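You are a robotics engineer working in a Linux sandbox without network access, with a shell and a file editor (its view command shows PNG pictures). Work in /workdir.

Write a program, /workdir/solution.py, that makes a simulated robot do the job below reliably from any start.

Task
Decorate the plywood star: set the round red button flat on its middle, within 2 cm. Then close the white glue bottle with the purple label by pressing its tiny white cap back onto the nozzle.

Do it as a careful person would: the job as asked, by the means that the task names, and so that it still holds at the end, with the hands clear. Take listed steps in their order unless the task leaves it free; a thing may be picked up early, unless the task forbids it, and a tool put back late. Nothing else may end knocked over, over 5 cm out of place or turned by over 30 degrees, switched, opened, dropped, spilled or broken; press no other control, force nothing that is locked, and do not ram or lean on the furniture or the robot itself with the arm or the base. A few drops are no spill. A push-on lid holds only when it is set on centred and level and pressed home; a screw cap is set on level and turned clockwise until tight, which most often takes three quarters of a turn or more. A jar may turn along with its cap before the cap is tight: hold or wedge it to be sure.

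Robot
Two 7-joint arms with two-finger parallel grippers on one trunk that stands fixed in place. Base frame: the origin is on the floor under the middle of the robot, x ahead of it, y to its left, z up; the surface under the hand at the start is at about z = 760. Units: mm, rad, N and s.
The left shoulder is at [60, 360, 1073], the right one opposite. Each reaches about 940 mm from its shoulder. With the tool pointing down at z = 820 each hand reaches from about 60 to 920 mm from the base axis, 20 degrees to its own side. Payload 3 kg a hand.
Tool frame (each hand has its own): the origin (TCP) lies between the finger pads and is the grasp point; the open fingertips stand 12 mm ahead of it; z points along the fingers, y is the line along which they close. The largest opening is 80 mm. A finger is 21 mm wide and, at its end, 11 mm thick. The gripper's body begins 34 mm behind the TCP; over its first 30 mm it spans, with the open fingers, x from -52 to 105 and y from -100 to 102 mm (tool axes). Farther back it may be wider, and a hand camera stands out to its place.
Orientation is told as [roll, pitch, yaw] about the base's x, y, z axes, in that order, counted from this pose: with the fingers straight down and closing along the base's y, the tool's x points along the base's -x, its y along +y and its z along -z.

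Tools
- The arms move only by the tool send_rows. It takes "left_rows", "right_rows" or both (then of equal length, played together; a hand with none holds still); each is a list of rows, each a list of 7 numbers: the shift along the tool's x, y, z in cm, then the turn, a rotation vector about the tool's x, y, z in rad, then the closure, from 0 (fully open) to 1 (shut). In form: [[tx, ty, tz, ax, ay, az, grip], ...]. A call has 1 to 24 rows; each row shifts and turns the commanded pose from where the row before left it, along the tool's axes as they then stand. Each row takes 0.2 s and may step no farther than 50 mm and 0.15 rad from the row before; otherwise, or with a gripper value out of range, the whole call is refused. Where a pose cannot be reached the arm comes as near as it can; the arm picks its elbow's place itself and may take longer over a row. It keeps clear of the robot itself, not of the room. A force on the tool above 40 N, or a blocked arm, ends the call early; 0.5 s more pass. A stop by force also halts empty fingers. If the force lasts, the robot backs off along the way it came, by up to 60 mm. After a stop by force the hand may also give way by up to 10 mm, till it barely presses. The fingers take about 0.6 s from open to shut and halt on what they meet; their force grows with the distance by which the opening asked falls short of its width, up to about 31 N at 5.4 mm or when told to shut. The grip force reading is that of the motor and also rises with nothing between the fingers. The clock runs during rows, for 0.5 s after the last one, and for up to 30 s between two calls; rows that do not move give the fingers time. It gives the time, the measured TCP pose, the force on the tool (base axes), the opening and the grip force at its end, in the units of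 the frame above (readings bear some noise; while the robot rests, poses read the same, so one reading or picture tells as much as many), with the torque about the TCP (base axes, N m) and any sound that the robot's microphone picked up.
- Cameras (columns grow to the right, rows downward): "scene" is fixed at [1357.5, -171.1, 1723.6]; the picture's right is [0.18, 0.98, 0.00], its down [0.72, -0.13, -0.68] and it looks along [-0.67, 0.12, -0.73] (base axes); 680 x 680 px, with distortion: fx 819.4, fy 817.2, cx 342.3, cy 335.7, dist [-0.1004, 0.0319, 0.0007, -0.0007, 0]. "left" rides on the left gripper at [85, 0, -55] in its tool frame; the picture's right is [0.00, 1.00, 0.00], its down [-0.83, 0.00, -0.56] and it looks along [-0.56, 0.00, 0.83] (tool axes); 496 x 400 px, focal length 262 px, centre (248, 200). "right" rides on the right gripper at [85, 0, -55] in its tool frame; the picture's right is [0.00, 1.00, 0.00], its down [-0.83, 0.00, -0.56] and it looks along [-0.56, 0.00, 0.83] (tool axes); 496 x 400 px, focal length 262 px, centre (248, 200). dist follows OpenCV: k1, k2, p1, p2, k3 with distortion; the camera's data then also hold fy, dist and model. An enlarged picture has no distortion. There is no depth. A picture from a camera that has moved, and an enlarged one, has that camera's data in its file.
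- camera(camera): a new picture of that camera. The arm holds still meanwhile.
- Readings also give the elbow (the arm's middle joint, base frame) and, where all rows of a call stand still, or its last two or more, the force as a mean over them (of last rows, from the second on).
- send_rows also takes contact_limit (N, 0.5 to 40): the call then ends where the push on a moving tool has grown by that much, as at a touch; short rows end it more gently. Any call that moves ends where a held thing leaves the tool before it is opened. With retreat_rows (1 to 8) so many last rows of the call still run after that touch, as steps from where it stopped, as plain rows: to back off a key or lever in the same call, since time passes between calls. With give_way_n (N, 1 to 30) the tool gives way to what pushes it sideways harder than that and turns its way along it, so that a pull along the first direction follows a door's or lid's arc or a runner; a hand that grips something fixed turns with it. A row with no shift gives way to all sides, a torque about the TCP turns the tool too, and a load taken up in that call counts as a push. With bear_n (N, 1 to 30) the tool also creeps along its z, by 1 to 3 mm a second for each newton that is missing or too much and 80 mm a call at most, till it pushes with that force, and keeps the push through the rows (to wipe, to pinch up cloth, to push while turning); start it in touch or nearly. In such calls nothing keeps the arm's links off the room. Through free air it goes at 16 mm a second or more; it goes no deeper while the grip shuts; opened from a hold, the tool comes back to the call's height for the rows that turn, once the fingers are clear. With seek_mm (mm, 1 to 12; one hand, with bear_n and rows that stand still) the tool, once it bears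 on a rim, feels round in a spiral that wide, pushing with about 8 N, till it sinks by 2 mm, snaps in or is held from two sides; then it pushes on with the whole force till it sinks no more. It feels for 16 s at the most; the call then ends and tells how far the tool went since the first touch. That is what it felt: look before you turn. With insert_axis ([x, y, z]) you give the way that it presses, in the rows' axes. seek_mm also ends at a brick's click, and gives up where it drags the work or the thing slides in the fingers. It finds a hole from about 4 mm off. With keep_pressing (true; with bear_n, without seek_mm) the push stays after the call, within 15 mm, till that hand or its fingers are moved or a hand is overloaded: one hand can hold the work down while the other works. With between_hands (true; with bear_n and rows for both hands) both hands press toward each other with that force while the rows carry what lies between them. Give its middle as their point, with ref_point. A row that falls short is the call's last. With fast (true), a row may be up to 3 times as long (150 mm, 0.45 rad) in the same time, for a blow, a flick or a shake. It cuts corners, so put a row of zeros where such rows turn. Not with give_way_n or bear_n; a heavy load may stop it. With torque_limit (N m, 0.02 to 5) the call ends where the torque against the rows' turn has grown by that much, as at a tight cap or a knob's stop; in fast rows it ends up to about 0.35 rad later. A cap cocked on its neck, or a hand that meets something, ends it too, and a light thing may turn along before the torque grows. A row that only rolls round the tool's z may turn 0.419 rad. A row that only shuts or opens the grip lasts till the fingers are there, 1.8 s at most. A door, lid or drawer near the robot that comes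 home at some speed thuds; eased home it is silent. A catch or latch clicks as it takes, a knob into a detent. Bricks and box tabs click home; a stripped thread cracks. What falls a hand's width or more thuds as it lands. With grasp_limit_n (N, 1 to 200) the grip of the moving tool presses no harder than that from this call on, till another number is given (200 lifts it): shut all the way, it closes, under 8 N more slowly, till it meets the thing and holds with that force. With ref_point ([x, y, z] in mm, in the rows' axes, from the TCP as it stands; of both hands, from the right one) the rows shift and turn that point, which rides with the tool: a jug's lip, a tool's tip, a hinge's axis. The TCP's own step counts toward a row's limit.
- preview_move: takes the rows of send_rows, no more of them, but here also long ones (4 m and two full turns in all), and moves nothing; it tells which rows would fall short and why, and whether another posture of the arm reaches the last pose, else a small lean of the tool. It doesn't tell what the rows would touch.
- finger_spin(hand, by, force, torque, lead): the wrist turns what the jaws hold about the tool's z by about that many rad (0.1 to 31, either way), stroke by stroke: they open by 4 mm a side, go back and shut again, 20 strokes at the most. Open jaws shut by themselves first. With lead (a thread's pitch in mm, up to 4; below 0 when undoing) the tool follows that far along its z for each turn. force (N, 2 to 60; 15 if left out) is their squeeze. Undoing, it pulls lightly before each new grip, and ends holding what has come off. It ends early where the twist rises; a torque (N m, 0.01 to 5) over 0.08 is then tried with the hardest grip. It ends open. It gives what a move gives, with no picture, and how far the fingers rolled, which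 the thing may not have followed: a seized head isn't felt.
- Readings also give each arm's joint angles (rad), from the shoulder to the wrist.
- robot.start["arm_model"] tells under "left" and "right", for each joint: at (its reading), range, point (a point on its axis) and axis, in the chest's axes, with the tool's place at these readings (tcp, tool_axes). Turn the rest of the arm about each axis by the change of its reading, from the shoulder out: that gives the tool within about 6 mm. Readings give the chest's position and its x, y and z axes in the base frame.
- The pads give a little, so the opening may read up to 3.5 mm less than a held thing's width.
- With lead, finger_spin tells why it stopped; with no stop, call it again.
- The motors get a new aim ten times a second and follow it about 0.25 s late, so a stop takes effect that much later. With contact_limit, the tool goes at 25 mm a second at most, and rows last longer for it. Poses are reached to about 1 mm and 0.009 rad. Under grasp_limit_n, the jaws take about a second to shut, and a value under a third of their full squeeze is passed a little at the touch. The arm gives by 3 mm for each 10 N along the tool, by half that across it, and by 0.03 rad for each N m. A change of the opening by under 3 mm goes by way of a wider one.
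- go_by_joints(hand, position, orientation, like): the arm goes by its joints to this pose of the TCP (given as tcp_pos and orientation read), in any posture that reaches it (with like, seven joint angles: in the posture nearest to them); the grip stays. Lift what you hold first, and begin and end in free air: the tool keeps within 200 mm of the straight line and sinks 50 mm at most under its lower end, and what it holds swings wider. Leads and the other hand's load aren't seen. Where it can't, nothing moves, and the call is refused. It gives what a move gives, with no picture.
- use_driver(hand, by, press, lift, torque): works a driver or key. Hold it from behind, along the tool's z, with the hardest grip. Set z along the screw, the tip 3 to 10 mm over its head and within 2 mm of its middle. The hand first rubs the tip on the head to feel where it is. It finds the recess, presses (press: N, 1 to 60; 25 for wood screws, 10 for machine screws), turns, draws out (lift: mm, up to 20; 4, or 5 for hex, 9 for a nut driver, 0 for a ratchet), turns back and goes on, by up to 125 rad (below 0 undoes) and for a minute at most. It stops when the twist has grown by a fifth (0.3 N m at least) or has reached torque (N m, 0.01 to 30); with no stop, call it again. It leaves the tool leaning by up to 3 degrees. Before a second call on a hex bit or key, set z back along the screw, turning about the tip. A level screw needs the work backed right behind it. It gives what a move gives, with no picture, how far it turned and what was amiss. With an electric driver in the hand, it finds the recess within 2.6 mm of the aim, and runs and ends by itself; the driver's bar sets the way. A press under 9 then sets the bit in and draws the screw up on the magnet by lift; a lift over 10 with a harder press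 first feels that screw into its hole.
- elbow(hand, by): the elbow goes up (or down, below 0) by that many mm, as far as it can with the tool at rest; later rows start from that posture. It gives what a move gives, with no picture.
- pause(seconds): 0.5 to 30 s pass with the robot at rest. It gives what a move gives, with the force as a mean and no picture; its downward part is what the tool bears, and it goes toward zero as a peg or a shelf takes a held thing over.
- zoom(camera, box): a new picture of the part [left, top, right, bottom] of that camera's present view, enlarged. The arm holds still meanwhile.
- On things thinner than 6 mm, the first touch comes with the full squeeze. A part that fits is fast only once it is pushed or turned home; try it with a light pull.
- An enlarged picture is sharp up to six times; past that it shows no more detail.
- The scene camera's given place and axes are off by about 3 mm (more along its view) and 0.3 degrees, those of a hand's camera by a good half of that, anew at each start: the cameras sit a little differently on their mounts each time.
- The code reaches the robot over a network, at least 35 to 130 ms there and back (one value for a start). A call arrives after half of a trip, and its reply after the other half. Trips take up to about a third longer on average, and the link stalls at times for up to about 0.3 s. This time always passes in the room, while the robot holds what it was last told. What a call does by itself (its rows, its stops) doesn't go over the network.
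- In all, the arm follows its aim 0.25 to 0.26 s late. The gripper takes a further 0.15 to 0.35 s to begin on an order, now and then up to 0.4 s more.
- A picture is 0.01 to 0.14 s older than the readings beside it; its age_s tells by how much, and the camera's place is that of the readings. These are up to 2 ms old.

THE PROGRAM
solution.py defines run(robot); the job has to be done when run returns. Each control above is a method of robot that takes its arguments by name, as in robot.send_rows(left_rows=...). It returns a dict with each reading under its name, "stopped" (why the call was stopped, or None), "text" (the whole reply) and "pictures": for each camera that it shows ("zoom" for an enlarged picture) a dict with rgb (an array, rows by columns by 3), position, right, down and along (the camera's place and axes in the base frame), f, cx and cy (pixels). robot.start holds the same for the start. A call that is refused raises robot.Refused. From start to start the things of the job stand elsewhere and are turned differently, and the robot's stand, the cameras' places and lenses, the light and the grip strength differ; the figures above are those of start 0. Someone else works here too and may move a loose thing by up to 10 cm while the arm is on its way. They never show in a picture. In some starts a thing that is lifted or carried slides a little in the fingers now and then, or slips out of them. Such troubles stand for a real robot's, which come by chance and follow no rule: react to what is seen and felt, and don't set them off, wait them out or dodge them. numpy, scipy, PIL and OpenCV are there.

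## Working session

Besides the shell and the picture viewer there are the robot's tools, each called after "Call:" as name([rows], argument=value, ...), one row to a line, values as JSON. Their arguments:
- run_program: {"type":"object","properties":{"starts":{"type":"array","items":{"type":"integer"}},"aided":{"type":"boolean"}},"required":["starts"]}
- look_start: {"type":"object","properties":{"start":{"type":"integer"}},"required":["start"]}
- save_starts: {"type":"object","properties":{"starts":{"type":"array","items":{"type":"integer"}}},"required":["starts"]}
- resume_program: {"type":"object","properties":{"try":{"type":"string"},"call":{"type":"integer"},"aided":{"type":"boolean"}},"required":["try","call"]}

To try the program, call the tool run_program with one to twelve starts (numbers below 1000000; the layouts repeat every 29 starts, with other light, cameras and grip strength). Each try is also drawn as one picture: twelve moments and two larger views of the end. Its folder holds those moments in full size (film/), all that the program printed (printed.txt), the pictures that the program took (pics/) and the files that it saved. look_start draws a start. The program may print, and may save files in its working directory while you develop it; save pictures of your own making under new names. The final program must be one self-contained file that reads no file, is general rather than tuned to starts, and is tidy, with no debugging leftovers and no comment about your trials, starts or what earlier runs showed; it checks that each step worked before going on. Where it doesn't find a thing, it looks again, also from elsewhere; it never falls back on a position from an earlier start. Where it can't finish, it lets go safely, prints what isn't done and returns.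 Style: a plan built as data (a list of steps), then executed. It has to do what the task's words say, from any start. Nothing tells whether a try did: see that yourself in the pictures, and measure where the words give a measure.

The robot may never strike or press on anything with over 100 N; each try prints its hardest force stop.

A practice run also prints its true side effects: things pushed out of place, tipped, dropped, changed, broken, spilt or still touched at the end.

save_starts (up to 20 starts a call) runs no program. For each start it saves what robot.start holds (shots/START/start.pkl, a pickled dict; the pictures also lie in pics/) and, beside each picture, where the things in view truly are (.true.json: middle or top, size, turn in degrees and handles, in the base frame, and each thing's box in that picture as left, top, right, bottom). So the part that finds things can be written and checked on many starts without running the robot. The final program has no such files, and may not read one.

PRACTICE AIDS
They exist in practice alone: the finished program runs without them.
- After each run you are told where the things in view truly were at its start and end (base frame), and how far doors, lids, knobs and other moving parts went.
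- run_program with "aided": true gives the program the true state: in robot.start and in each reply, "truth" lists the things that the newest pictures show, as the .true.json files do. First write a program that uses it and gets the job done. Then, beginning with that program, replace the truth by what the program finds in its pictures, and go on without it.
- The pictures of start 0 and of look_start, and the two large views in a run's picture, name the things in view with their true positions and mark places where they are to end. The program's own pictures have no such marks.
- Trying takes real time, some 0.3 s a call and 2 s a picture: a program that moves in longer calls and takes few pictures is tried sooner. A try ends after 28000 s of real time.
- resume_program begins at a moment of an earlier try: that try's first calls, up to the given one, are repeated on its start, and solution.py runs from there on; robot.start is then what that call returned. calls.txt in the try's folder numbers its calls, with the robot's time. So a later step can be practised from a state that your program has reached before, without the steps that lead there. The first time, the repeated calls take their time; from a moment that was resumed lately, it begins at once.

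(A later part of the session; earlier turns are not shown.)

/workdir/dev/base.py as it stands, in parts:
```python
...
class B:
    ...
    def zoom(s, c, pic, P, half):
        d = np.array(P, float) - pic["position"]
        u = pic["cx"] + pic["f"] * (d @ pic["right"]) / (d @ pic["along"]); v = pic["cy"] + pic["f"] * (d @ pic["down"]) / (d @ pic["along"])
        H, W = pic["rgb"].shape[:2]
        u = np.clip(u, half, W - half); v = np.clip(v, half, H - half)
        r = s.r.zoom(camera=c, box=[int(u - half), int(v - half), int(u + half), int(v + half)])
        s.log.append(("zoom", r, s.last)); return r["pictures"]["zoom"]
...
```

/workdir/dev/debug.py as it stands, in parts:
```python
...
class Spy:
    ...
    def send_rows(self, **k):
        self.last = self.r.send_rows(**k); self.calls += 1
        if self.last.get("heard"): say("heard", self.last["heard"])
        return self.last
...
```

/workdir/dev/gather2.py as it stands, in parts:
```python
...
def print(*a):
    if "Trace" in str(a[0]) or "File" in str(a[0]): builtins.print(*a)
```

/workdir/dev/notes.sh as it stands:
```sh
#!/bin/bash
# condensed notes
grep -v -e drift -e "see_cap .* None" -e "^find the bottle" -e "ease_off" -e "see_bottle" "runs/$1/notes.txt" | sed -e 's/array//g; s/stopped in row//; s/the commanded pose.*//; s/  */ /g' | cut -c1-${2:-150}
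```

Call:
run_program(starts=[101,102,103,104,105,106,107,108], aided=false)

```text
start 101: the program ran to its end; ended at 245 s after 146 calls; force stops 0; side effects: none; picture: runs/028_start101/film.png
truly, at the start (base frame, mm): button middle [634.0, -273.0, 762.0], turned 8.0 degrees; plywood star middle [735.0, -94.0, 763.0], turned -5.0 degrees; glue bottle middle [719.0, 79.0, 823.0], turned 60.0 degrees; elf right thigh middle [616.0, 229.0, 763.0], turned to 0.0 degrees (shut 0.0, open 40.0); elf right lower leg middle [561.0, 204.0, 763.0], turned to 0.0 degrees (shut 0.0, open 45.0); cutting mat middle [550.0, 200.0, 761.0], turned -90.0 degrees; elf right forearm middle [698.0, 192.0, 763.0], turned to 0.0 degrees (shut 0.0, open 80.0); elf left thigh middle [595.0, 301.0, 763.0], turned to -0.0 degrees (shut 0.0, open -40.0); elf right upper arm middle [731.0, 237.0, 763.0], turned to 0.0 degrees (shut 0.0, open 60.0); elf left lower leg middle [530.0, 299.0, 763.0], turned to -0.0 degrees (shut 0.0, open -45.0); elf left upper arm middle [704.0, 359.0, 763.0], turned to 0.0 degrees (shut 0.0, open -60.0); paper elf middle [752.0, 308.0, 764.0], turned -90.0 degrees; white card middle [559.0, 56.0, 762.0]; elf left forearm middle [654.0, 386.0, 763.0], turned to -0.0 degrees (shut 0.0, open -80.0); glue cap middle [742.0, 86.0, 766.0], turned -70.0 degrees; pick-up tool middle [562.0, 40.0, 768.0], turned -20.0 degrees
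truly, at the end (base frame, mm): button middle [738.0, -99.0, 767.0], turned 8.0 degrees; plywood star middle [735.0, -94.0, 763.0], turned -5.0 degrees; glue bottle middle [719.0, 80.0, 823.0], turned 60.0 degrees; embossing folder middle [584.0, -480.0, 822.0], turned to -0.0 degrees (shut 0.0, open 100.0); press bed middle [595.0, -480.0, 816.0], slid to 0.0 (shut 0.0, open 172.0); pencil middle [295.0, -480.0, 764.0], turned -82.0 degrees; press crank middle [680.0, -504.0, 848.0], turned to 0.0 degrees (shut 0.0, open 1080.0); eraser middle [360.0, -590.0, 766.0], turned -20.0 degrees; gift tag middle [570.0, -335.0, 761.0], turned -84.0 degrees; elf left lower leg middle [530.0, 299.0, 763.0], turned to -0.0 degrees (shut 0.0, open -45.0); embossing press middle [680.0, -480.0, 818.0], turned -90.0 degrees; elf left thigh middle [595.0, 301.0, 763.0], turned to -0.0 degrees (shut 0.0, open -40.0); elf left forearm middle [654.0, 386.0, 763.0], turned to -0.0 degrees (shut 0.0, open -80.0); stud pot lid middle [572.0, -239.0, 764.0], turned -90.0 degrees; gift tag middle [675.0, -335.0, 761.0], turned -94.0 degrees; stud pot middle [522.0, -184.0, 769.0], turned -90.0 degrees
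truly, parts that move: elf right thigh turns from 0 (shut) to 40 (open) degrees: 0 at the start, 0 to 0 on the way, 0 at the end; elf right lower leg turns from 0 (shut) to 45 (open) degrees: 0 at the start, 0 to 0 on the way, 0 at the end; elf right forearm turns from 0 (shut) to 80 (open) degrees: 0 at the start, 0 to 0 on the way, 0 at the end; elf left thigh turns from 0 (shut) to -40 (open) degrees: -0 at the start, -0 to -0 on the way, -0 at the end; elf right upper arm turns from 0 (shut) to 60 (open) degrees: 0 at the start, 0 to 0 on the way, 0 at the end; elf left lower leg turns from 0 (shut) to -45 (open) degrees: -0 at the start, -0 to -0 on the way, -0 at the end; elf left upper arm turns from 0 (shut) to -60 (open) degrees: 0 at the start, 0 to 0 on the way, 0 at the end; elf left forearm turns from 0 (shut) to -80 (open) degrees: -0 at the start, -0 to -0 on the way, -0 at the end
The button lies on the star.
The glue bottle is closed.

start 102: the program ran to its end; ended at 255 s after 157 calls; force stops 0; side effects: none; picture: runs/028_start102/film.png
truly, at the start (base frame, mm): button middle [475.0, -155.0, 762.0], turned -179.0 degrees; plywood star middle [748.0, -68.0, 763.0], turned -134.0 degrees; glue bottle middle [719.0, 79.0, 823.0], turned 60.0 degrees; stud pot middle [522.0, -184.0, 769.0], turned -90.0 degrees; stud pot lid middle [572.0, -239.0, 764.0], turned -90.0 degrees; tweezers leaf middle [558.0, -73.0, 767.0], turned to -0.0 degrees (shut 0.0, open 5.0); tweezers middle [558.0, -64.0, 767.0], turned -35.0 degrees; elf left thigh middle [595.0, 301.0, 763.0], turned to -0.0 degrees (shut 0.0, open -40.0); gift tag middle [570.0, -335.0, 761.0], turned -84.0 degrees; elf right thigh middle [616.0, 229.0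, 763.0], turned to 0.0 degrees (shut 0.0, open 40.0); elf left lower leg middle [530.0, 299.0, 763.0], turned to -0.0 degrees (shut 0.0, open -45.0); elf left forearm middle [654.0, 386.0, 763.0], turned to -0.0 degrees (shut 0.0, open -80.0); elf right lower leg middle [561.0, 204.0, 763.0], turned to 0.0 degrees (shut 0.0, open 45.0); pick-up tool cap middle [544.0, -10.0, 768.0], turned -20.0 degrees; elf left upper arm middle [704.0, 359.0, 763.0], turned to 0.0 degrees (shut 0.0, open -60.0); cutting mat middle [550.0, 200.0, 761.0], turned -90.0 degrees
truly, at the end (base frame, mm): button middle [747.0, -67.0, 767.0], turned 72.0 degrees; plywood star middle [748.0, -68.0, 763.0], turned -134.0 degrees; glue bottle middle [720.0, 73.0, 823.0], turned 59.0 degrees; embossing folder middle [584.0, -480.0, 822.0], turned to -0.0 degrees (shut 0.0, open 100.0); press bed middle [595.0, -480.0, 816.0], slid to 0.0 (shut 0.0, open 172.0); ball stylus middle [426.0, 508.0, 767.0], turned -128.0 degrees; eraser middle [360.0, -590.0, 766.0], turned -20.0 degrees; press crank middle [680.0, -504.0, 848.0], turned to 0.0 degrees (shut 0.0, open 1080.0); rhinestone middle [538.0, 594.0, 764.0], turned -10.0 degrees; elf left lower leg middle [530.0, 299.0, 763.0], turned to -0.0 degrees (shut 0.0, open -45.0); gift tag middle [570.0, -335.0, 761.0], turned -84.0 degrees; rhinestone middle [539.0, 618.0, 764.0], turned -50.0 degrees; gem tray middle [520.0, 630.0, 764.0], turned -86.0 degrees; embossing press middle [680.0, -480.0, 818.0], turned -90.0 degrees; elf left thigh middle [595.0, 301.0, 763.0], turned to -0.0 degrees (shut 0.0, open -40.0); elf left forearm middle [654.0, 386.0, 763.0], turned to -0.0 degrees (shut 0.0, open -80.0)
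truly, parts that move: tweezers leaf turns from 0 (shut) to 5 (open) degrees: -0 at the start, -0 to -0 on the way, -0 at the end; elf left thigh turns from 0 (shut) to -40 (open) degrees: -0 at the start, -0 to -0 on the way, -0 at the end; elf right thigh turns from 0 (shut) to 40 (open) degrees: 0 at the start, 0 to 0 on the way, 0 at the end; elf left lower leg turns from 0 (shut) to -45 (open) degrees: -0 at the start, -0 to -0 on the way, -0 at the end; elf left forearm turns from 0 (shut) to -80 (open) degrees: -0 at the start, -0 to -0 on the way, -0 at the end; elf right lower leg turns from 0 (shut) to 45 (open) degrees: 0 at the start, 0 to 0 on the way, 0 at the end; elf left upper arm turns from 0 (shut) to -60 (open) degrees: 0 at the start, 0 to 0 on the way, 0 at the end; dial turns from 0 (shut) to 355 (open) degrees: 0 at the start, 0 to 0 on the way, 0 at the end
Could not pick up the button: the button is not where it was.
The button lies on the star.
The glue bottle is closed.

start 103: the program ran to its end; ended at 268 s after 162 calls; force stops 0; side effects: none; picture: runs/028_start103/film.png
truly, at the start (base frame, mm): button middle [647.0, -221.0, 762.0], turned 144.0 degrees; plywood star middle [757.0, -83.0, 763.0], turned -32.0 degrees; glue bottle middle [719.0, 79.0, 823.0], turned 60.0 degrees; embossing folder middle [584.0, -480.0, 822.0], turned to -0.0 degrees (shut 0.0, open 100.0); press crank middle [680.0, -504.0, 848.0], turned to 0.0 degrees (shut 0.0, open 1080.0); press bed middle [595.0, -480.0, 816.0], slid to 0.0 (shut 0.0, open 172.0); elf right lower leg middle [561.0, 204.0, 763.0], turned to 0.0 degrees (shut 0.0, open 45.0); cutting mat middle [550.0, 200.0, 761.0], turned -90.0 degrees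; elf right thigh middle [616.0, 229.0, 763.0], turned to 0.0 degrees (shut 0.0, open 40.0); gift tag middle [570.0, -335.0, 761.0], turned -84.0 degrees; gift tag middle [675.0, -335.0, 761.0], turned -94.0 degrees; embossing press middle [680.0, -480.0, 818.0], turned -90.0 degrees; stud pot lid middle [572.0, -239.0, 764.0], turned -90.0 degrees; postal scale tare button middle [751.0, -305.0, 779.0], slid to -0.0 (shut 0.0, open 2.0); elf right forearm middle [698.0, 192.0, 763.0], turned to 0.0 degrees (shut 0.0, open 80.0); white card middle [559.0, 56.0, 762.0]
truly, at the end (base frame, mm): button middle [757.0, -87.0, 767.0], turned 124.0 degrees; plywood star middle [757.0, -83.0, 763.0], turned -32.0 degrees; glue bottle middle [723.0, 79.0, 823.0], turned 67.0 degrees; embossing folder middle [584.0, -480.0, 822.0], turned to -0.0 degrees (shut 0.0, open 100.0); press bed middle [595.0, -480.0, 816.0], slid to 0.0 (shut 0.0, open 172.0); ball stylus middle [426.0, 508.0, 767.0], turned -128.0 degrees; pencil middle [295.0, -480.0, 764.0], turned -82.0 degrees; press crank middle [680.0, -504.0, 848.0], turned to 0.0 degrees (shut 0.0, open 1080.0); eraser middle [360.0, -590.0, 766.0], turned -20.0 degrees; gift tag middle [570.0, -335.0, 761.0], turned -84.0 degrees; elf left lower leg middle [530.0, 299.0, 763.0], turned to -0.0 degrees (shut 0.0, open -45.0); embossing press middle [680.0, -480.0, 818.0], turned -90.0 degrees; elf left thigh middle [595.0, 301.0, 763.0], turned to -0.0 degrees (shut 0.0, open -40.0); elf left forearm middle [654.0, 386.0, 763.0], turned to -0.0 degrees (shut 0.0, open -80.0); stud pot lid middle [572.0, -239.0, 764.0], turned -90.0 degrees; gift tag middle [675.0, -335.0, 761.0], turned -94.0 degrees
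truly, parts that move: embossing folder turns from 0 (shut) to 100 (open) degrees: -0 at the start, -0 to -0 on the way, -0 at the end; press crank turns from 0 (shut) to 1080 (open) degrees: 0 at the start, 0 to 0 on the way, 0 at the end; press bed slides from 0 (shut) to 172 (open) mm: 0 at the start, 0 to 0 on the way, 0 at the end; elf right lower leg turns from 0 (shut) to 45 (open) degrees: 0 at the start, 0 to 0 on the way, 0 at the end; elf right thigh turns from 0 (shut) to 40 (open) degrees: 0 at the start, 0 to 0 on the way, 0 at the end; postal scale tare button slides from 0 (shut) to 2 (open) mm: -0 at the start, -0 to -0 on the way, -0 at the end; elf right forearm turns from 0 (shut) to 80 (open) degrees: 0 at the start, 0 to 0 on the way, 0 at the end; elf left lower leg turns from 0 (shut) to -45 (open) degrees: -0 at the start, -0 to -0 on the way, -0 at the end
The button lies on the star.
The glue bottle is closed.

start 104: the program ran to its end; ended at 275 s after 171 calls; force stops 0; side effects: none; picture: runs/028_start104/film.png
truly, at the start (base frame, mm): button middle [577.0, -141.0, 762.0], turned -160.0 degrees; plywood star middle [700.0, -22.0, 763.0], turned -18.0 degrees; glue bottle middle [719.0, 129.0, 823.0], turned 60.0 degrees; stud pot middle [522.0, -134.0, 769.0], turned -90.0 degrees; stud pot lid middle [572.0, -189.0, 764.0], turned -90.0 degrees; elf left thigh middle [595.0, 351.0, 763.0], turned to -0.0 degrees (shut 0.0, open -40.0); elf left lower leg middle [530.0, 349.0, 763.0], turned to -0.0 degrees (shut 0.0, open -45.0); elf right thigh middle [616.0, 279.0, 763.0], turned to 0.0 degrees (shut 0.0, open 40.0); elf right lower leg middle [561.0, 254.0, 763.0], turned to 0.0 degrees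 (shut 0.0, open 45.0); cutting mat middle [550.0, 250.0, 761.0], turned -90.0 degrees; gift tag middle [570.0, -285.0, 761.0], turned -84.0 degrees; tweezers leaf middle [558.0, -23.0, 767.0], turned to -0.0 degrees (shut 0.0, open 5.0); elf left forearm middle [654.0, 436.0, 763.0], turned to -0.0 degrees (shut 0.0, open -80.0); tweezers middle [558.0, -14.0, 767.0], turned -35.0 degrees; elf right forearm middle [698.0, 242.0, 763.0], turned to 0.0 degrees (shut 0.0, open 80.0); elf left upper arm middle [704.0, 409.0, 763.0], turned to 0.0 degrees (shut 0.0, open -60.0)
truly, at the end (base frame, mm): button middle [700.0, -26.0, 767.0], turned -157.0 degrees; plywood star middle [700.0, -22.0, 763.0], turned -18.0 degrees; glue bottle middle [720.0, 129.0, 823.0], turned 60.0 degrees; embossing folder middle [584.0, -430.0, 822.0], turned to -0.0 degrees (shut 0.0, open 100.0); press bed middle [595.0, -430.0, 816.0], slid to 0.0 (shut 0.0, open 172.0); ball stylus middle [426.0, 558.0, 767.0], turned -128.0 degrees; eraser middle [360.0, -540.0, 766.0], turned -20.0 degrees; elf left lower leg middle [530.0, 349.0, 763.0], turned to -0.0 degrees (shut 0.0, open -45.0); press crank middle [680.0, -454.0, 848.0], turned to 0.0 degrees (shut 0.0, open 1080.0); elf left thigh middle [595.0, 351.0, 763.0], turned to -0.0 degrees (shut 0.0, open -40.0); embossing press middle [680.0, -430.0, 818.0], turned -90.0 degrees; elf left forearm middle [654.0, 436.0, 763.0], turned to -0.0 degrees (shut 0.0, open -80.0); gift tag middle [570.0, -285.0, 761.0], turned -84.0 degrees; cutting mat middle [550.0, 250.0, 761.0], turned -90.0 degrees; elf right lower leg middle [561.0, 254.0, 763.0], turned to 0.0 degrees (shut 0.0, open 45.0); gem tray middle [520.0, 680.0, 764.0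], turned -86.0 degrees
truly, parts that move: elf left thigh turns from 0 (shut) to -40 (open) degrees: -0 at the start, -0 to -0 on the way, -0 at the end; elf left lower leg turns from 0 (shut) to -45 (open) degrees: -0 at the start, -0 to -0 on the way, -0 at the end; elf right thigh turns from 0 (shut) to 40 (open) degrees: 0 at the start, 0 to 0 on the way, 0 at the end; elf right lower leg turns from 0 (shut) to 45 (open) degrees: 0 at the start, 0 to 0 on the way, 0 at the end; tweezers leaf turns from 0 (shut) to 5 (open) degrees: -0 at the start, -0 to -0 on the way, -0 at the end; elf left forearm turns from 0 (shut) to -80 (open) degrees: -0 at the start, -0 to -0 on the way, -0 at the end; elf right forearm turns from 0 (shut) to 80 (open) degrees: 0 at the start, 0 to 0 on the way, 0 at the end; elf left upper arm turns from 0 (shut) to -60 (open) degrees: 0 at the start, 0 to 0 on the way, 0 at the end
Could not pick up the button: the fingers missed the button.
The button lies on the star.
The glue bottle is closed.

start 105: the program ran to its end; ended at 299 s after 175 calls; force stops 0; side effects: none; picture: runs/028_start105/film.png
truly, at the start (base frame, mm): button middle [640.0, -122.0, 762.0], turned -148.0 degrees; plywood star middle [794.0, 2.0, 763.0], turned -166.0 degrees; glue bottle middle [769.0, 129.0, 823.0], turned 60.0 degrees; elf right lower leg middle [611.0, 254.0, 763.0], turned to 0.0 degrees (shut 0.0, open 45.0); cutting mat middle [600.0, 250.0, 761.0], turned -90.0 degrees; stud pot lid middle [622.0, -189.0, 764.0], turned -90.0 degrees; elf left lower leg middle [580.0, 349.0, 763.0], turned to -0.0 degrees (shut 0.0, open -45.0); embossing folder middle [634.0, -430.0, 822.0], turned to -0.0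 degrees (shut 0.0, open 100.0); gift tag middle [620.0, -285.0, 761.0], turned -84.0 degrees; elf right thigh middle [666.0, 279.0, 763.0], turned to 0.0 degrees (shut 0.0, open 40.0); press bed middle [645.0, -430.0, 816.0], slid to 0.0 (shut 0.0, open 172.0); elf left thigh middle [645.0, 351.0, 763.0], turned to -0.0 degrees (shut 0.0, open -40.0); stud pot middle [572.0, -134.0, 769.0], turned -90.0 degrees; press crank middle [730.0, -454.0, 848.0], turned to 0.0 degrees (shut 0.0, open 1080.0); gift tag middle [725.0, -285.0, 761.0], turned -94.0 degrees; white card middle [609.0, 106.0, 762.0]
truly, at the end (base frame, mm): button middle [794.0, 7.0, 767.0], turned -156.0 degrees; plywood star middle [794.0, 2.0, 763.0], turned -166.0 degrees; glue bottle middle [771.0, 130.0, 823.0], turned 59.0 degrees; eraser middle [410.0, -540.0, 766.0], turned -20.0 degrees; pencil middle [345.0, -430.0, 764.0], turned -82.0 degrees; embossing folder middle [634.0, -430.0, 822.0], turned to -0.0 degrees (shut 0.0, open 100.0); ball stylus middle [476.0, 558.0, 767.0], turned -128.0 degrees; press bed middle [645.0, -430.0, 816.0], slid to 0.0 (shut 0.0, open 172.0); elf left lower leg middle [580.0, 349.0, 763.0], turned to -0.0 degrees (shut 0.0, open -45.0); press crank middle [730.0, -454.0, 848.0], turned to 0.0 degrees (shut 0.0, open 1080.0); elf left thigh middle [645.0, 351.0, 763.0], turned to -0.0 degrees (shut 0.0, open -40.0); gift tag middle [620.0, -285.0, 761.0], turned -84.0 degrees; cutting mat middle [600.0, 250.0, 761.0], turned -90.0 degrees; elf right lower leg middle [611.0, 254.0, 763.0], turned to 0.0 degrees (shut 0.0, open 45.0); embossing press middle [730.0, -430.0, 818.0], turned -90.0 degrees; gem tray middle [570.0, 680.0, 764.0], turned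 -86.0 degrees
truly, parts that move: elf right lower leg turns from 0 (shut) to 45 (open) degrees: 0 at the start, 0 to 0 on the way, 0 at the end; elf left lower leg turns from 0 (shut) to -45 (open) degrees: -0 at the start, -0 to -0 on the way, -0 at the end; embossing folder turns from 0 (shut) to 100 (open) degrees: -0 at the start, -0 to -0 on the way, -0 at the end; elf right thigh turns from 0 (shut) to 40 (open) degrees: 0 at the start, 0 to 0 on the way, 0 at the end; press bed slides from 0 (shut) to 172 (open) mm: 0 at the start, 0 to 0 on the way, 0 at the end; elf left thigh turns from 0 (shut) to -40 (open) degrees: -0 at the start, -0 to -0 on the way, -0 at the end; press crank turns from 0 (shut) to 1080 (open) degrees: 0 at the start, 0 to 0 on the way, 0 at the end; postal scale tare button slides from 0 (shut) to 2 (open) mm: -0 at the start, -0 to -0 on the way, -0 at the end
The button lies on the star.
The glue bottle is closed.

start 106: the program ran to its end; ended at 308 s after 179 calls; force stops 0; side effects: none; picture: runs/028_start106/film.png
truly, at the start (base frame, mm): button middle [661.0, -131.0, 762.0], turned -25.0 degrees; plywood star middle [738.0, 28.0, 763.0], turned 96.0 degrees; glue bottle middle [719.0, 179.0, 823.0], turned 60.0 degrees; stud pot lid middle [572.0, -139.0, 764.0], turned -90.0 degrees; gift tag middle [570.0, -235.0, 761.0], turned -84.0 degrees; stud pot middle [522.0, -84.0, 769.0], turned -90.0 degrees; embossing folder middle [584.0, -380.0, 822.0], turned to -0.0 degrees (shut 0.0, open 100.0); press bed middle [595.0, -380.0, 816.0], slid to 0.0 (shut 0.0, open 172.0); cutting mat middle [550.0, 300.0, 761.0], turned -90.0 degrees; elf right lower leg middle [561.0, 304.0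, 763.0], turned to 0.0 degrees (shut 0.0, open 45.0); gift tag middle [675.0, -235.0, 761.0], turned -94.0 degrees; press crank middle [680.0, -404.0, 848.0], turned to 0.0 degrees (shut 0.0, open 1080.0); elf right thigh middle [616.0, 329.0, 763.0], turned to 0.0 degrees (shut 0.0, open 40.0); white card middle [559.0, 156.0, 762.0]; pick-up tool middle [562.0, 140.0, 768.0], turned -20.0 degrees; elf left lower leg middle [530.0, 399.0, 763.0], turned to -0.0 degrees (shut 0.0, open -45.0)
truly, at the end (base frame, mm): button middle [740.0, 28.0, 767.0], turned -134.0 degrees; plywood star middle [738.0, 28.0, 763.0], turned 96.0 degrees; glue bottle middle [717.0, 179.0, 823.0], turned 59.0 degrees; embossing folder middle [584.0, -380.0, 822.0], turned to -0.0 degrees (shut 0.0, open 100.0); press bed middle [595.0, -380.0, 816.0], slid to 0.0 (shut 0.0, open 172.0); eraser middle [360.0, -490.0, 766.0], turned -20.0 degrees; elf left lower leg middle [530.0, 399.0, 763.0], turned to -0.0 degrees (shut 0.0, open -45.0); press crank middle [680.0, -404.0, 848.0], turned to 0.0 degrees (shut 0.0, open 1080.0); pencil middle [295.0, -380.0, 764.0], turned -82.0 degrees; elf left thigh middle [595.0, 401.0, 763.0], turned to -0.0 degrees (shut 0.0, open -40.0); cutting mat middle [550.0, 300.0, 761.0], turned -90.0 degrees; elf right lower leg middle [561.0, 304.0, 763.0], turned to 0.0 degrees (shut 0.0, open 45.0); elf right thigh middle [616.0, 329.0, 763.0], turned to 0.0 degrees (shut 0.0, open 40.0); embossing press middle [680.0, -380.0, 818.0], turned -90.0 degrees; elf left forearm middle [654.0, 486.0, 763.0], turned to -0.0 degrees (shut 0.0, open -80.0); gift tag middle [570.0, -235.0, 761.0], turned -84.0 degrees
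truly, parts that move: embossing folder turns from 0 (shut) to 100 (open) degrees: -0 at the start, -0 to -0 on the way, -0 at the end; press bed slides from 0 (shut) to 172 (open) mm: 0 at the start, 0 to 0 on the way, 0 at the end; elf right lower leg turns from 0 (shut) to 45 (open) degrees: 0 at the start, 0 to 0 on the way, 0 at the end; press crank turns from 0 (shut) to 1080 (open) degrees: 0 at the start, 0 to 0 on the way, 0 at the end; elf right thigh turns from 0 (shut) to 40 (open) degrees: 0 at the start, 0 to 0 on the way, 0 at the end; elf left lower leg turns from 0 (shut) to -45 (open) degrees: -0 at the start, -0 to -0 on the way, -0 at the end; elf left thigh turns from 0 (shut) to -40 (open) degrees: -0 at the start, -0 to -0 on the way, -0 at the end; postal scale tare button slides from 0 (shut) to 2 (open) mm: -0 at the start, -0 to -0 on the way, -0 at the end
The button lies on the star.
The glue bottle is closed.

start 107: the program ran to its end; ended at 267 s after 160 calls; force stops 1, the hardest at 40 N; side effects: none; picture: runs/028_start107/film.png
truly, at the start (base frame, mm): button middle [477.0, -288.0, 762.0], turned -172.0 degrees; plywood star middle [683.0, -85.0, 763.0], turned 63.0 degrees; glue bottle middle [719.0, 79.0, 823.0], turned 60.0 degrees; cutting mat middle [550.0, 200.0, 761.0], turned -90.0 degrees; elf right lower leg middle [561.0, 204.0, 763.0], turned to 0.0 degrees (shut 0.0, open 45.0); elf left lower leg middle [530.0, 299.0, 763.0], turned to -0.0 degrees (shut 0.0, open -45.0); stud pot middle [522.0, -184.0, 769.0], turned -90.0 degrees; stud pot lid middle [572.0, -239.0, 764.0], turned -90.0 degrees; elf right thigh middle [616.0, 229.0, 763.0], turned to 0.0 degrees (shut 0.0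, open 40.0); elf left thigh middle [595.0, 301.0, 763.0], turned to -0.0 degrees (shut 0.0, open -40.0); gift tag middle [570.0, -335.0, 761.0], turned -84.0 degrees; white card middle [559.0, 56.0, 762.0]; pick-up tool middle [562.0, 41.0, 768.0], turned -20.0 degrees; embossing folder middle [584.0, -480.0, 822.0], turned to -0.0 degrees (shut 0.0, open 100.0); press bed middle [595.0, -480.0, 816.0], slid to 0.0 (shut 0.0, open 172.0); tweezers leaf middle [558.0, -73.0, 767.0], turned to -0.0 degrees (shut 0.0, open 5.0)
truly, at the end (base frame, mm): button middle [689.0, -88.0, 767.0], turned -172.0 degrees; plywood star middle [683.0, -85.0, 763.0], turned 63.0 degrees; glue bottle middle [718.0, 79.0, 823.0], turned 60.0 degrees; embossing folder middle [584.0, -480.0, 822.0], turned to -0.0 degrees (shut 0.0, open 100.0); press bed middle [595.0, -480.0, 816.0], slid to 0.0 (shut 0.0, open 172.0); ball stylus middle [426.0, 508.0, 767.0], turned -128.0 degrees; pencil middle [295.0, -480.0, 764.0], turned -82.0 degrees; press crank middle [680.0, -503.0, 848.0], turned to 0.0 degrees (shut 0.0, open 1080.0); eraser middle [360.0, -590.0, 766.0], turned -20.0 degrees; elf left lower leg middle [530.0, 299.0, 763.0], turned to -0.0 degrees (shut 0.0, open -45.0); gift tag middle [570.0, -335.0, 761.0], turned -84.0 degrees; gem tray middle [520.0, 630.0, 764.0], turned -86.0 degrees; embossing press middle [680.0, -480.0, 818.0], turned -90.0 degrees; elf left thigh middle [595.0, 301.0, 763.0], turned to -0.0 degrees (shut 0.0, open -40.0); elf left forearm middle [654.0, 386.0, 763.0], turned to -0.0 degrees (shut 0.0, open -80.0); stud pot lid middle [572.0, -239.0, 764.0], turned -90.0 degrees
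truly, parts that move: elf right lower leg turns from 0 (shut) to 45 (open) degrees: 0 at the start, 0 to 0 on the way, 0 at the end; elf left lower leg turns from 0 (shut) to -45 (open) degrees: -0 at the start, -0 to -0 on the way, -0 at the end; elf right thigh turns from 0 (shut) to 40 (open) degrees: 0 at the start, 0 to 0 on the way, 0 at the end; elf left thigh turns from 0 (shut) to -40 (open) degrees: -0 at the start, -0 to -0 on the way, -0 at the end; embossing folder turns from 0 (shut) to 100 (open) degrees: -0 at the start, -0 to -0 on the way, -0 at the end; press bed slides from 0 (shut) to 172 (open) mm: 0 at the start, 0 to 0 on the way, 0 at the end; tweezers leaf turns from 0 (shut) to 5 (open) degrees: -0 at the start, -0 to -0 on the way, -0 at the end; elf left forearm turns from 0 (shut) to -80 (open) degrees: -0 at the start, -0 to -0 on the way, -0 at the end
Could not pick up the button: the fingers missed the button.
The button lies on the star.
The glue bottle is closed.

start 108: the program ran to its end; ended at 449 s after 265 calls; force stops 0; side effects: none; picture: runs/028_start108/film.png
truly, at the start (base frame, mm): button middle [679.0, -130.0, 762.0], turned -137.0 degrees; plywood star middle [749.0, 20.0, 763.0], turned -32.0 degrees; glue bottle middle [719.0, 129.0, 823.0], turned 60.0 degrees; elf right lower leg middle [561.0, 254.0, 763.0], turned to 0.0 degrees (shut 0.0, open 45.0); elf right thigh middle [616.0, 279.0, 763.0], turned to 0.0 degrees (shut 0.0, open 40.0); cutting mat middle [550.0, 250.0, 761.0], turned -90.0 degrees; elf left thigh middle [595.0, 351.0, 763.0], turned to -0.0 degrees (shut 0.0, open -40.0); elf left lower leg middle [530.0, 349.0, 763.0], turned to -0.0 degrees (shut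 0.0, open -45.0); elf right forearm middle [698.0, 242.0, 763.0], turned to 0.0 degrees (shut 0.0, open 80.0); elf right upper arm middle [731.0, 287.0, 763.0], turned to 0.0 degrees (shut 0.0, open 60.0); postal scale tare button middle [751.0, -255.0, 779.0], slid to -0.0 (shut 0.0, open 2.0); press crank middle [680.0, -454.0, 848.0], turned to 0.0 degrees (shut 0.0, open 1080.0); gift tag middle [675.0, -285.0, 761.0], turned -94.0 degrees; stud pot lid middle [572.0, -189.0, 764.0], turned -90.0 degrees; white card middle [559.0, 106.0, 762.0]; embossing folder middle [584.0, -430.0, 822.0], turned to -0.0 degrees (shut 0.0, open 100.0)
truly, at the end (base frame, mm): button middle [743.0, 18.0, 767.0], turned 125.0 degrees; plywood star middle [749.0, 20.0, 763.0], turned -32.0 degrees; glue bottle middle [715.0, 128.0, 823.0], turned 55.0 degrees; embossing folder middle [584.0, -430.0, 822.0], turned to -0.0 degrees (shut 0.0, open 100.0); press bed middle [595.0, -430.0, 816.0], slid to 0.0 (shut 0.0, open 172.0); ball stylus middle [426.0, 558.0, 767.0], turned -128.0 degrees; eraser middle [360.0, -540.0, 766.0], turned -20.0 degrees; pencil middle [295.0, -430.0, 764.0], turned -82.0 degrees; press crank middle [680.0, -454.0, 848.0], turned to 0.0 degrees (shut 0.0, open 1080.0); elf left lower leg middle [530.0, 349.0, 763.0], turned to -0.0 degrees (shut 0.0, open -45.0); elf left thigh middle [595.0, 351.0, 763.0], turned to -0.0 degrees (shut 0.0, open -40.0); embossing press middle [680.0, -430.0, 818.0], turned -90.0 degrees; gift tag middle [570.0, -285.0, 761.0], turned -84.0 degrees; elf left forearm middle [654.0, 436.0, 763.0], turned to -0.0 degrees (shut 0.0, open -80.0); cutting mat middle [550.0, 250.0, 761.0], turned -90.0 degrees; elf right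 lower leg middle [561.0, 254.0, 763.0], turned to 0.0 degrees (shut 0.0, open 45.0)
truly, parts that move: elf right lower leg turns from 0 (shut) to 45 (open) degrees: 0 at the start, 0 to 0 on the way, 0 at the end; elf right thigh turns from 0 (shut) to 40 (open) degrees: 0 at the start, 0 to 0 on the way, 0 at the end; elf left thigh turns from 0 (shut) to -40 (open) degrees: -0 at the start, -0 to -0 on the way, -0 at the end; elf left lower leg turns from 0 (shut) to -45 (open) degrees: -0 at the start, -0 to -0 on the way, -0 at the end; elf right forearm turns from 0 (shut) to 80 (open) degrees: 0 at the start, 0 to 0 on the way, 0 at the end; elf right upper arm turns from 0 (shut) to 60 (open) degrees: 0 at the start, 0 to 0 on the way, 0 at the end; postal scale tare button slides from 0 (shut) to 2 (open) mm: -0 at the start, -0 to -0 on the way, -0 at the end; press crank turns from 0 (shut) to 1080 (open) degrees: 0 at the start, 0 to 0 on the way, 0 at the end
Could not set the button on the star: stopped in row 7 (right hand): the held thing left the tool; the commanded pose is now the measured one.
Could not bring the cap over the nozzle: the cap is not in the fingers.
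The button lies on the star.
The glue bottle is closed.
```

```bash
cd /workdir; dev/notes.sh 028_start107 170 | head -30; echo; dev/notes.sh 028_start108 150; echo; dev/notes.sh 028_start104 170 | head -24; ls runs/028_start107 runs/028_start107/film
```

```text
find the star [call 0, t=0.0]
find the button [call 10, t=14.1]
pick up the button [call 19, t=24.7]
 see_button [ 476.3 -289.6 763. ] true [nan nan nan] 9.58 0.00
 see_button [ 475.1 -285.7 763. ] true [nan nan nan] -70.00 0.00
 feel_down -0.80 -70.00 0.00 [-0.2, 0.8, 0.3]
 grip 28.80
 SETBACK the fingers missed the button
find the button [call 39, t=55.4]
pick up the button [call 42, t=61.3]
 see_button [ 476.1 -289.5 763. ] true [nan nan nan] 9.56 0.00
 see_button [ 478.1 -290.3 763. ] true [nan nan nan] 60.00 0.00
 feel_down -1.00 60.00 0.00 [0.0, 0.0, -0.1]
 grip 20.60
set the button on the star [call 56, t=84.4]
 feel_down -0.10 60.00 0.00 [0.3, -0.3, -0.7]
find the cap [call 71, t=108.0]
 see_cap [743.3 87.1 767. ] (([742.8, 87.9, 766.2]), ([0.9, 0.3, 0. ]), 0.91) true [nan nan nan]
make room beside the cap [call 83, t=127.6]
 choose_cap_grasp [742.8 87.9 773. ] -161.25 0 True
 grip 19.80
 feel_down -0.20 -59.04 0.00 [0.2, -1.1, 0.6]
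 carry_bottle [637.9 29.3 762. ] 4.00 [637.7 28. 762. ]
pick up the cap [call 96, t=152.4]
 hover_over_cap False [742.8 87.4 766.2] 0.98 true [nan nan nan]
 feel_down 1.20 -161.25 0.00 [0.0, -0.1, 1.1]
 grip 8.30
bring the cap over the nozzle [call 109, t=177.3]
 grip 8.10
 low_route [[ 646. 138.2 -103.8 0. ]

find the star [call 0, t=0.0]
find the button [call 10, t=14.8]
pick up the button [call 21, t=28.9]
 see_button [ 678.6 -132.1 763. ] true [nan nan nan] 20.01 0.00
 see_button [ 679.3 -132.2 763. ] true [nan nan nan] 60.00 0.00
 feel_down -1.00 60.00 0.00 [-0.6, 0.1, -0.5]
 grip 20.90
set the button on the star [call 35, t=55.3]
heard thud
 stop 7 (right hand): the held thing left the tool; the comma [748. 14.5 828. ] [747.2 15.1 878.2] [0.6, -0.5, 0.2] 0.00
 SETBACK 7 (right hand): the held thing left the tool; 
find the button [call 40, t=64.1]
pick up the button [call 44, t=69.7]
 see_button [749.3 13.2 763. ] true [nan nan nan] 28.38 0.00
 see_button [749.4 11.4 763. ] true [nan nan nan] -30.00 0.00
 feel_down 4.10 -30.00 0.00 [-0.1, 0.6, 0.4]
 grip 20.90
set the button on the star [call 57, t=93.8]
 feel_down 0.00 -30.00 0.00 [-0.4, 0.0, 0.5]
find the cap [call 72, t=116.9]
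 see_cap [742.7 139. 767. ] (([741. , 137.7, 766.2]), ([0.9, 0.3, 0. ]), 0.79) true [nan nan nan]
make room beside the cap [call 84, t=136.8]
 choose_cap_grasp [741. 137.7 773. ] -161.25 0 True
 grip 20.10
 feel_down 9.40 -100.30 0.00 [0.3, -0.4, 1.0]
 carry_bottle [630.5 141.7 762. ] 14.00 [631.3 141.8 762. ]
pick up the cap [call 97, t=159.9]
 hover_over_cap False [739.7 137.2 766.2] 0.81 true [nan nan nan]
 feel_down 1.10 -161.25 0.00 [-0.6, -0.1, 0.0]
 grip 8.20
bring the cap over the nozzle [call 111, t=183.6]
 grip 8.10
 low_route [[ 703.6 252. -161.2 0. ]
 [ 603.1 238.5 -75. 0. ]]
heard thud
 SETBACK the cap is not in the fingers
find the cap [call 123, t=206.1]
 see_cap [611.7 191.4 767. ] (([611. , 187.2, 766.2]), ([0.4, 0.9, 0. ]), 0.82) true [nan nan nan]
make room beside the cap [call 135, t=227.4]
 choose_cap_grasp [611. 187.2 773. ] -112.50 0 True
 grip 20.50
 feel_down -1.20 -23.20 0.00 [0.2, 0.2, 0.3]
 carry_bottle [607.6 83.2 762. ] 4.00 [608.3 82.3 762. ]
pick up the cap [call 148, t=250.4]
 hover_over_cap True [610.5 187.4 766.2] 0.79 true [nan nan nan]
 choose_cap_grasp [610.5 187.4 773. ] 67.50 0 True
 grip 20.00
 feel_down -0.70 -123.69 0.00 [-0.3, -0.4, 1.5]
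 carry_bottle [631.3 66.1 762. ] 4.00 [631.6 65.3 762. ]
 hover_over_cap False [616. 190.7 766.2] 0.74 true [nan nan nan]
 feel_down 1.80 67.50 0.00 [-0.4, 0.1, 0.6]
 grip 8.60
bring the cap over the nozzle [call 181, t=310.0]
 grip 8.10
 low_route [[610. 272.7 20. 0. ]
 [604.5 162.7 -75. 0. ]]
press the cap on [call 192, t=336.3]
 measure_cap rel [ 1.3 0.2 145.2] true [nan nan nan] tilt 0.09 score 0.55 intool [ 0.5 -1. 7. ]
 measure_cap rel [ 0.3 -1.1 145.8] true [nan nan nan] tilt 0.08 score 0.56 intool [ 0.8 -1.9 7. ]
 stop 20 (left hand): the force on the tool changed by as muc [630.9 75.5 872.7] [631. 74.6 879.3] [-0.4, 0.0, 3.7] 8.10
heard snap
 stop 16 (left hand): the force on the tool changed by as muc [630.9 75.5 870.9] [631. 74.2 878.8] [0.0, -0.1, 3.8] 8.10
 push_down True [629.8 74.8 879.1] 879.24
make sure that the cap is home [call 207, t=360.6]
 cap_height -0.25 true [nan nan nan] [nan nan nan]
put the bottle back [call 211, t=362.9]
 grip 20.70
 feel_down 2.70 62.45 0.00 [-0.1, -0.5, 1.0]
 carry_bottle [607.3 82.1 762. ] 4.00 [607.2 81.7 762. ]
 grip 20.10
 feel_down 3.30 -17.92 0.00 [-0.3, 0.0, 0.4]
 carry_bottle [631.6 139.2 762. ] 4.00 [631.9 138.6 762. ]
 grip 20.80
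 feel_down -1.40 -17.92 0.00 [0.0, -0.9, 1.4]
 carry_bottle [631.6 139.2 762. ] 4.00 [632.1 138.7 762. ]
 grip 20.60
 carry_bottle [718.5 125.7 762. ] 14.00 [716.9 126. 762. ]
look the work over [call 262, t=441.4]
take the hands clear [call 264, t=444.5]

find the star [call 0, t=0.0]
find the button [call 10, t=12.8]
pick up the button [call 19, t=22.5]
 see_button [ 576.3 -143.6 763. ] true [nan nan nan] 22.70 0.00
 see_button [ 578. -143.8 763. ] true [nan nan nan] 80.00 0.00
 feel_down -0.80 80.00 0.00 [0.1, 0.5, -0.6]
 grip 0.00
 SETBACK the fingers missed the button
find the button [call 39, t=54.2]
pick up the button [call 49, t=64.7]
 see_button [ 666.9 -180.4 763. ] true [nan nan nan] 16.50 0.00
 see_button [ 668.5 -180.8 763. ] true [nan nan nan] 70.00 0.00
 feel_down -0.90 70.00 0.00 [-0.4, 0.3, 0.6]
 grip 20.60
set the button on the star [call 64, t=90.5]
 feel_down 1.00 70.00 0.00 [0.4, -1.2, -0.1]
find the cap [call 79, t=113.3]
 see_cap [742.6 136.2 767. ] (([742.1, 136.4, 766.2]), ([0.9, 0.3, 0. ]), 0.85) true [nan nan nan]
make room beside the cap [call 91, t=131.5]
 choose_cap_grasp [742.1 136.4 773. ] -161.25 0 True
 grip 20.10
 feel_down 0.00 -90.00 0.00 [-1.1, 0.2, 1.5]
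 carry_bottle [631.6 129.2 762. ] 4.00 [632.3 129.7 762. ]
pick up the cap [call 104, t=156.4]
runs/028_start107:
calls.txt
film
film.png
log.pkl
notes.txt
pics
printed.txt
solution.py

runs/028_start107/film:
00_0s.png
01_19s.png
02_39s.png
03_58s.png
04_77s.png
05_96s.png
06_108s.png
07_132s.png
08_159s.png
09_188s.png
10_225s.png
11_267s.png
```

View /workdir/runs/028_start107/film.png

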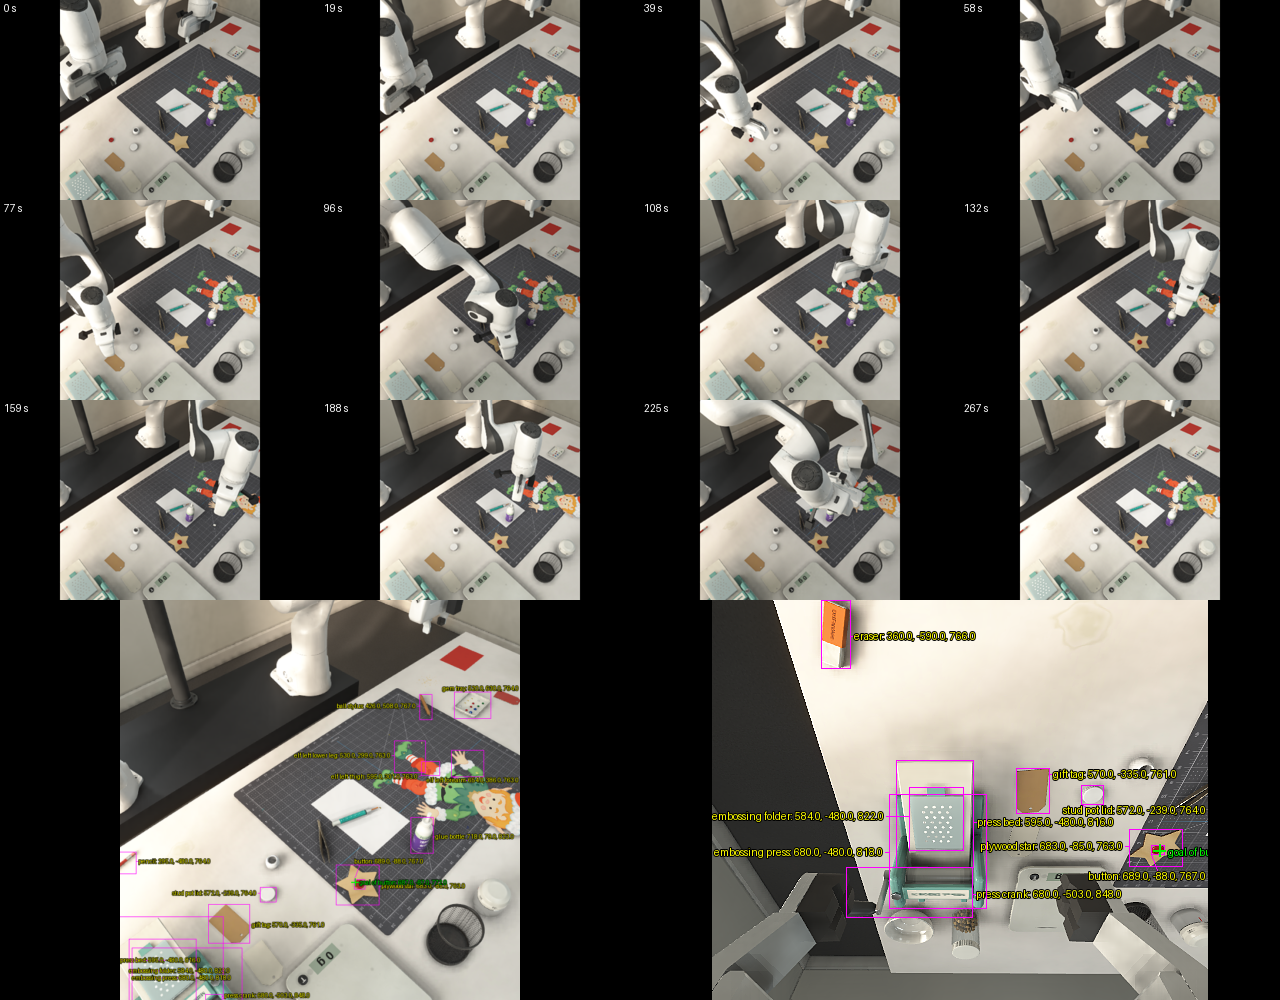

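```bash
cd /workdir && sed -n 26,42p runs/028_start107/calls.txt | cut -c1-260; grep -n -i "force\b\|40 N" runs/028_start107/calls.txt | cut -c1-200 | head -20; grep -n "stop" runs/028_start107/notes.txt; sed -n 1,12p runs/028_start107/notes.txt
```

```text
26 40.1 s send_rows
27 40.9 s send_rows
28 41.6 s send_rows
29 42.4 s send_rows
30 43.2 s send_rows
31 43.9 s send_rows
32 45.7 s send_rows
33 48.3 s send_rows
34 51.1 s send_rows
35 51.8 s send_rows
36 52.9 s send_rows
37 53.9 s send_rows
38 54.6 s send_rows
39 55.4 s send_rows
40 58.4 s send_rows
41 61.3 s send_rows
42 61.4 s camera
42:      stop stopped in row 18 (left hand): the force on the tool changed by as muc [637.7  37.3 875. ] [637.8  36.8 882.2] [-0.5, 0.2, 1.7] 8.10
44:      stop stopped in row 17 (left hand): the force on the tool changed by as muc [637.7  37.3 873.2] [638.3  36.5 881. ] [0.2, -0.2, 2.5] 8.10
find the star [call 0, t=0.0]
find the button [call 10, t=14.1]
pick up the button [call 19, t=24.7]
    see_button [ 476.3 -289.6  763. ] true [nan nan nan] 9.58 0.00
    see_button [ 475.1 -285.7  763. ] true [nan nan nan] -70.00 0.00
    feel_down -0.80 -70.00 0.00 [-0.2, 0.8, 0.3]
    ease_off [ 475.5 -285.2  772.2] [0.7, 0.1, 0.0]
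    grip 28.80
  SETBACK the fingers missed the button
find the button [call 39, t=55.4]
pick up the button [call 42, t=61.3]
    see_button [ 476.1 -289.5  763. ] true [nan nan nan] 9.56 0.00
```

```bash
cd /workdir && cat > solution.py <<'E'
def run(robot):
    print(robot.start["text"][:500])
    r = robot.send_rows(right_rows=[[0,0,0,0,0,0,1.0]], grasp_limit_n=12.0)
    print(r["stopped"], r["right_grip_width"], r["right_ft_force"], r["right_tcp_pos"], r["right_orientation"], r["right_grip_force"])
    r = robot.zoom(camera="right", box=[168,200,328,360])
E
grep -n "" runs/028_start107/calls.txt | sed -n 33,38p
```

```text
33:33 48.3 s send_rows
34:34 51.1 s send_rows
35:35 51.8 s send_rows
36:36 52.9 s send_rows
37:37 53.9 s send_rows
38:38 54.6 s send_rows
```

Call:
resume_program(try="028_start107", call=35)

```text
start 107: the program ran to its end; ended at 55 s after 2 calls; force stops 0; side effects: button is still touched; picture: runs/029_start107/film.png
truly, at the start (base frame, mm): button middle [477.0, -288.0, 762.0], turned -172.0 degrees; plywood star middle [683.0, -85.0, 763.0], turned 63.0 degrees; glue bottle middle [719.0, 79.0, 823.0], turned 60.0 degrees; cutting mat middle [550.0, 200.0, 761.0], turned -90.0 degrees; elf right lower leg middle [561.0, 204.0, 763.0], turned to 0.0 degrees (shut 0.0, open 45.0); elf left lower leg middle [530.0, 299.0, 763.0], turned to -0.0 degrees (shut 0.0, open -45.0); stud pot middle [522.0, -184.0, 769.0], turned -90.0 degrees; stud pot lid middle [572.0, -239.0, 764.0], turned -90.0 degrees; elf right thigh middle [616.0, 229.0, 763.0], turned to 0.0 degrees (shut 0.0, open 40.0); elf left thigh middle [595.0, 301.0, 763.0], turned to -0.0 degrees (shut 0.0, open -40.0); gift tag middle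 [570.0, -335.0, 761.0], turned -84.0 degrees; white card middle [559.0, 56.0, 762.0]; pick-up tool middle [562.0, 41.0, 768.0], turned -20.0 degrees; embossing folder middle [584.0, -480.0, 822.0], turned to -0.0 degrees (shut 0.0, open 100.0); press bed middle [595.0, -480.0, 816.0], slid to 0.0 (shut 0.0, open 172.0); tweezers leaf middle [558.0, -73.0, 767.0], turned to -0.0 degrees (shut 0.0, open 5.0)
truly, at the end (base frame, mm): button middle [477.0, -288.0, 762.0], turned -172.0 degrees; plywood star middle [683.0, -85.0, 763.0], turned 63.0 degrees; glue bottle middle [719.0, 79.0, 823.0], turned 60.0 degrees; gift tag middle [570.0, -335.0, 761.0], turned -84.0 degrees; stud pot lid middle [572.0, -239.0, 764.0], turned -90.0 degrees; stud pot middle [522.0, -184.0, 769.0], turned -90.0 degrees; gift tag middle [675.0, -335.0, 761.0], turned -94.0 degrees; tweezers leaf middle [558.0, -73.0, 767.0], turned to -0.0 degrees (shut 0.0, open 5.0); embossing folder middle [584.0, -480.0, 822.0], turned to -0.0 degrees (shut 0.0, open 100.0); press bed middle [595.0, -480.0, 816.0], slid to 0.0 (shut 0.0, open 172.0); tweezers middle [558.0, -64.0, 767.0], turned -35.0 degrees; pencil middle [295.0, -480.0, 764.0], turned -82.0 degrees; postal scale tare button middle [751.0, -305.0, 779.0], slid to -0.0 (shut 0.0, open 2.0); pick-up tool cap middle [544.0, -10.0, 768.0], turned -20.0 degrees; embossing press middle [680.0, -480.0, 818.0], turned -90.0 degrees; ball stylus middle [426.0, 508.0, 767.0], turned -128.0 degrees
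truly, parts that move: elf right lower leg turns from 0 (shut) to 45 (open) degrees: 0 at the start, 0 to 0 on the way, 0 at the end; elf left lower leg turns from 0 (shut) to -45 (open) degrees: -0 at the start, -0 to -0 on the way, -0 at the end; elf right thigh turns from 0 (shut) to 40 (open) degrees: 0 at the start, 0 to 0 on the way, 0 at the end; elf left thigh turns from 0 (shut) to -40 (open) degrees: -0 at the start, -0 to -0 on the way, -0 at the end; embossing folder turns from 0 (shut) to 100 (open) degrees: -0 at the start, -0 to -0 on the way, -0 at the end; press bed slides from 0 (shut) to 172 (open) mm: 0 at the start, 0 to 0 on the way, 0 at the end; tweezers leaf turns from 0 (shut) to 5 (open) degrees: -0 at the start, -0 to -0 on the way, -0 at the end; elf left forearm turns from 0 (shut) to -80 (open) degrees: -0 at the start, -0 to -0 on the way, -0 at the end
clock: 53.3
left_tcp_pos: [430.0, 450.4, 1060.0]
left_orientation: [0.0, 0.0, 0.0]
left_ft_force: [-1.0, 0.2, 0.6]
left_ft_torque: [0.0, 0.04, 0.0]
left_grip_width: 80.1
left_grip_force: 0.0
left_joint angles: [-0.051, -0.511, -0.178, 2.602, -0.101, 1.047, -0.155]
left_elbow: [-21.2, 370.2, 1389.1]
right_tcp_pos: [475.2, -284.7, 772.1]
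right_orientation: [0.002, 0.004, -1.222]
right_ft_force: [0.0, 0.7, -0.2]
right_ft_torque: [0.02, -0.02, -0.01]
right_grip_width: 36.0
right_grip_force: 0.0
righ
None 20.8 [-0.5, -0.3, -0.2] [475.2, -284.7, 772.1] [0.002, 0.004, -1.222] 10.1
```

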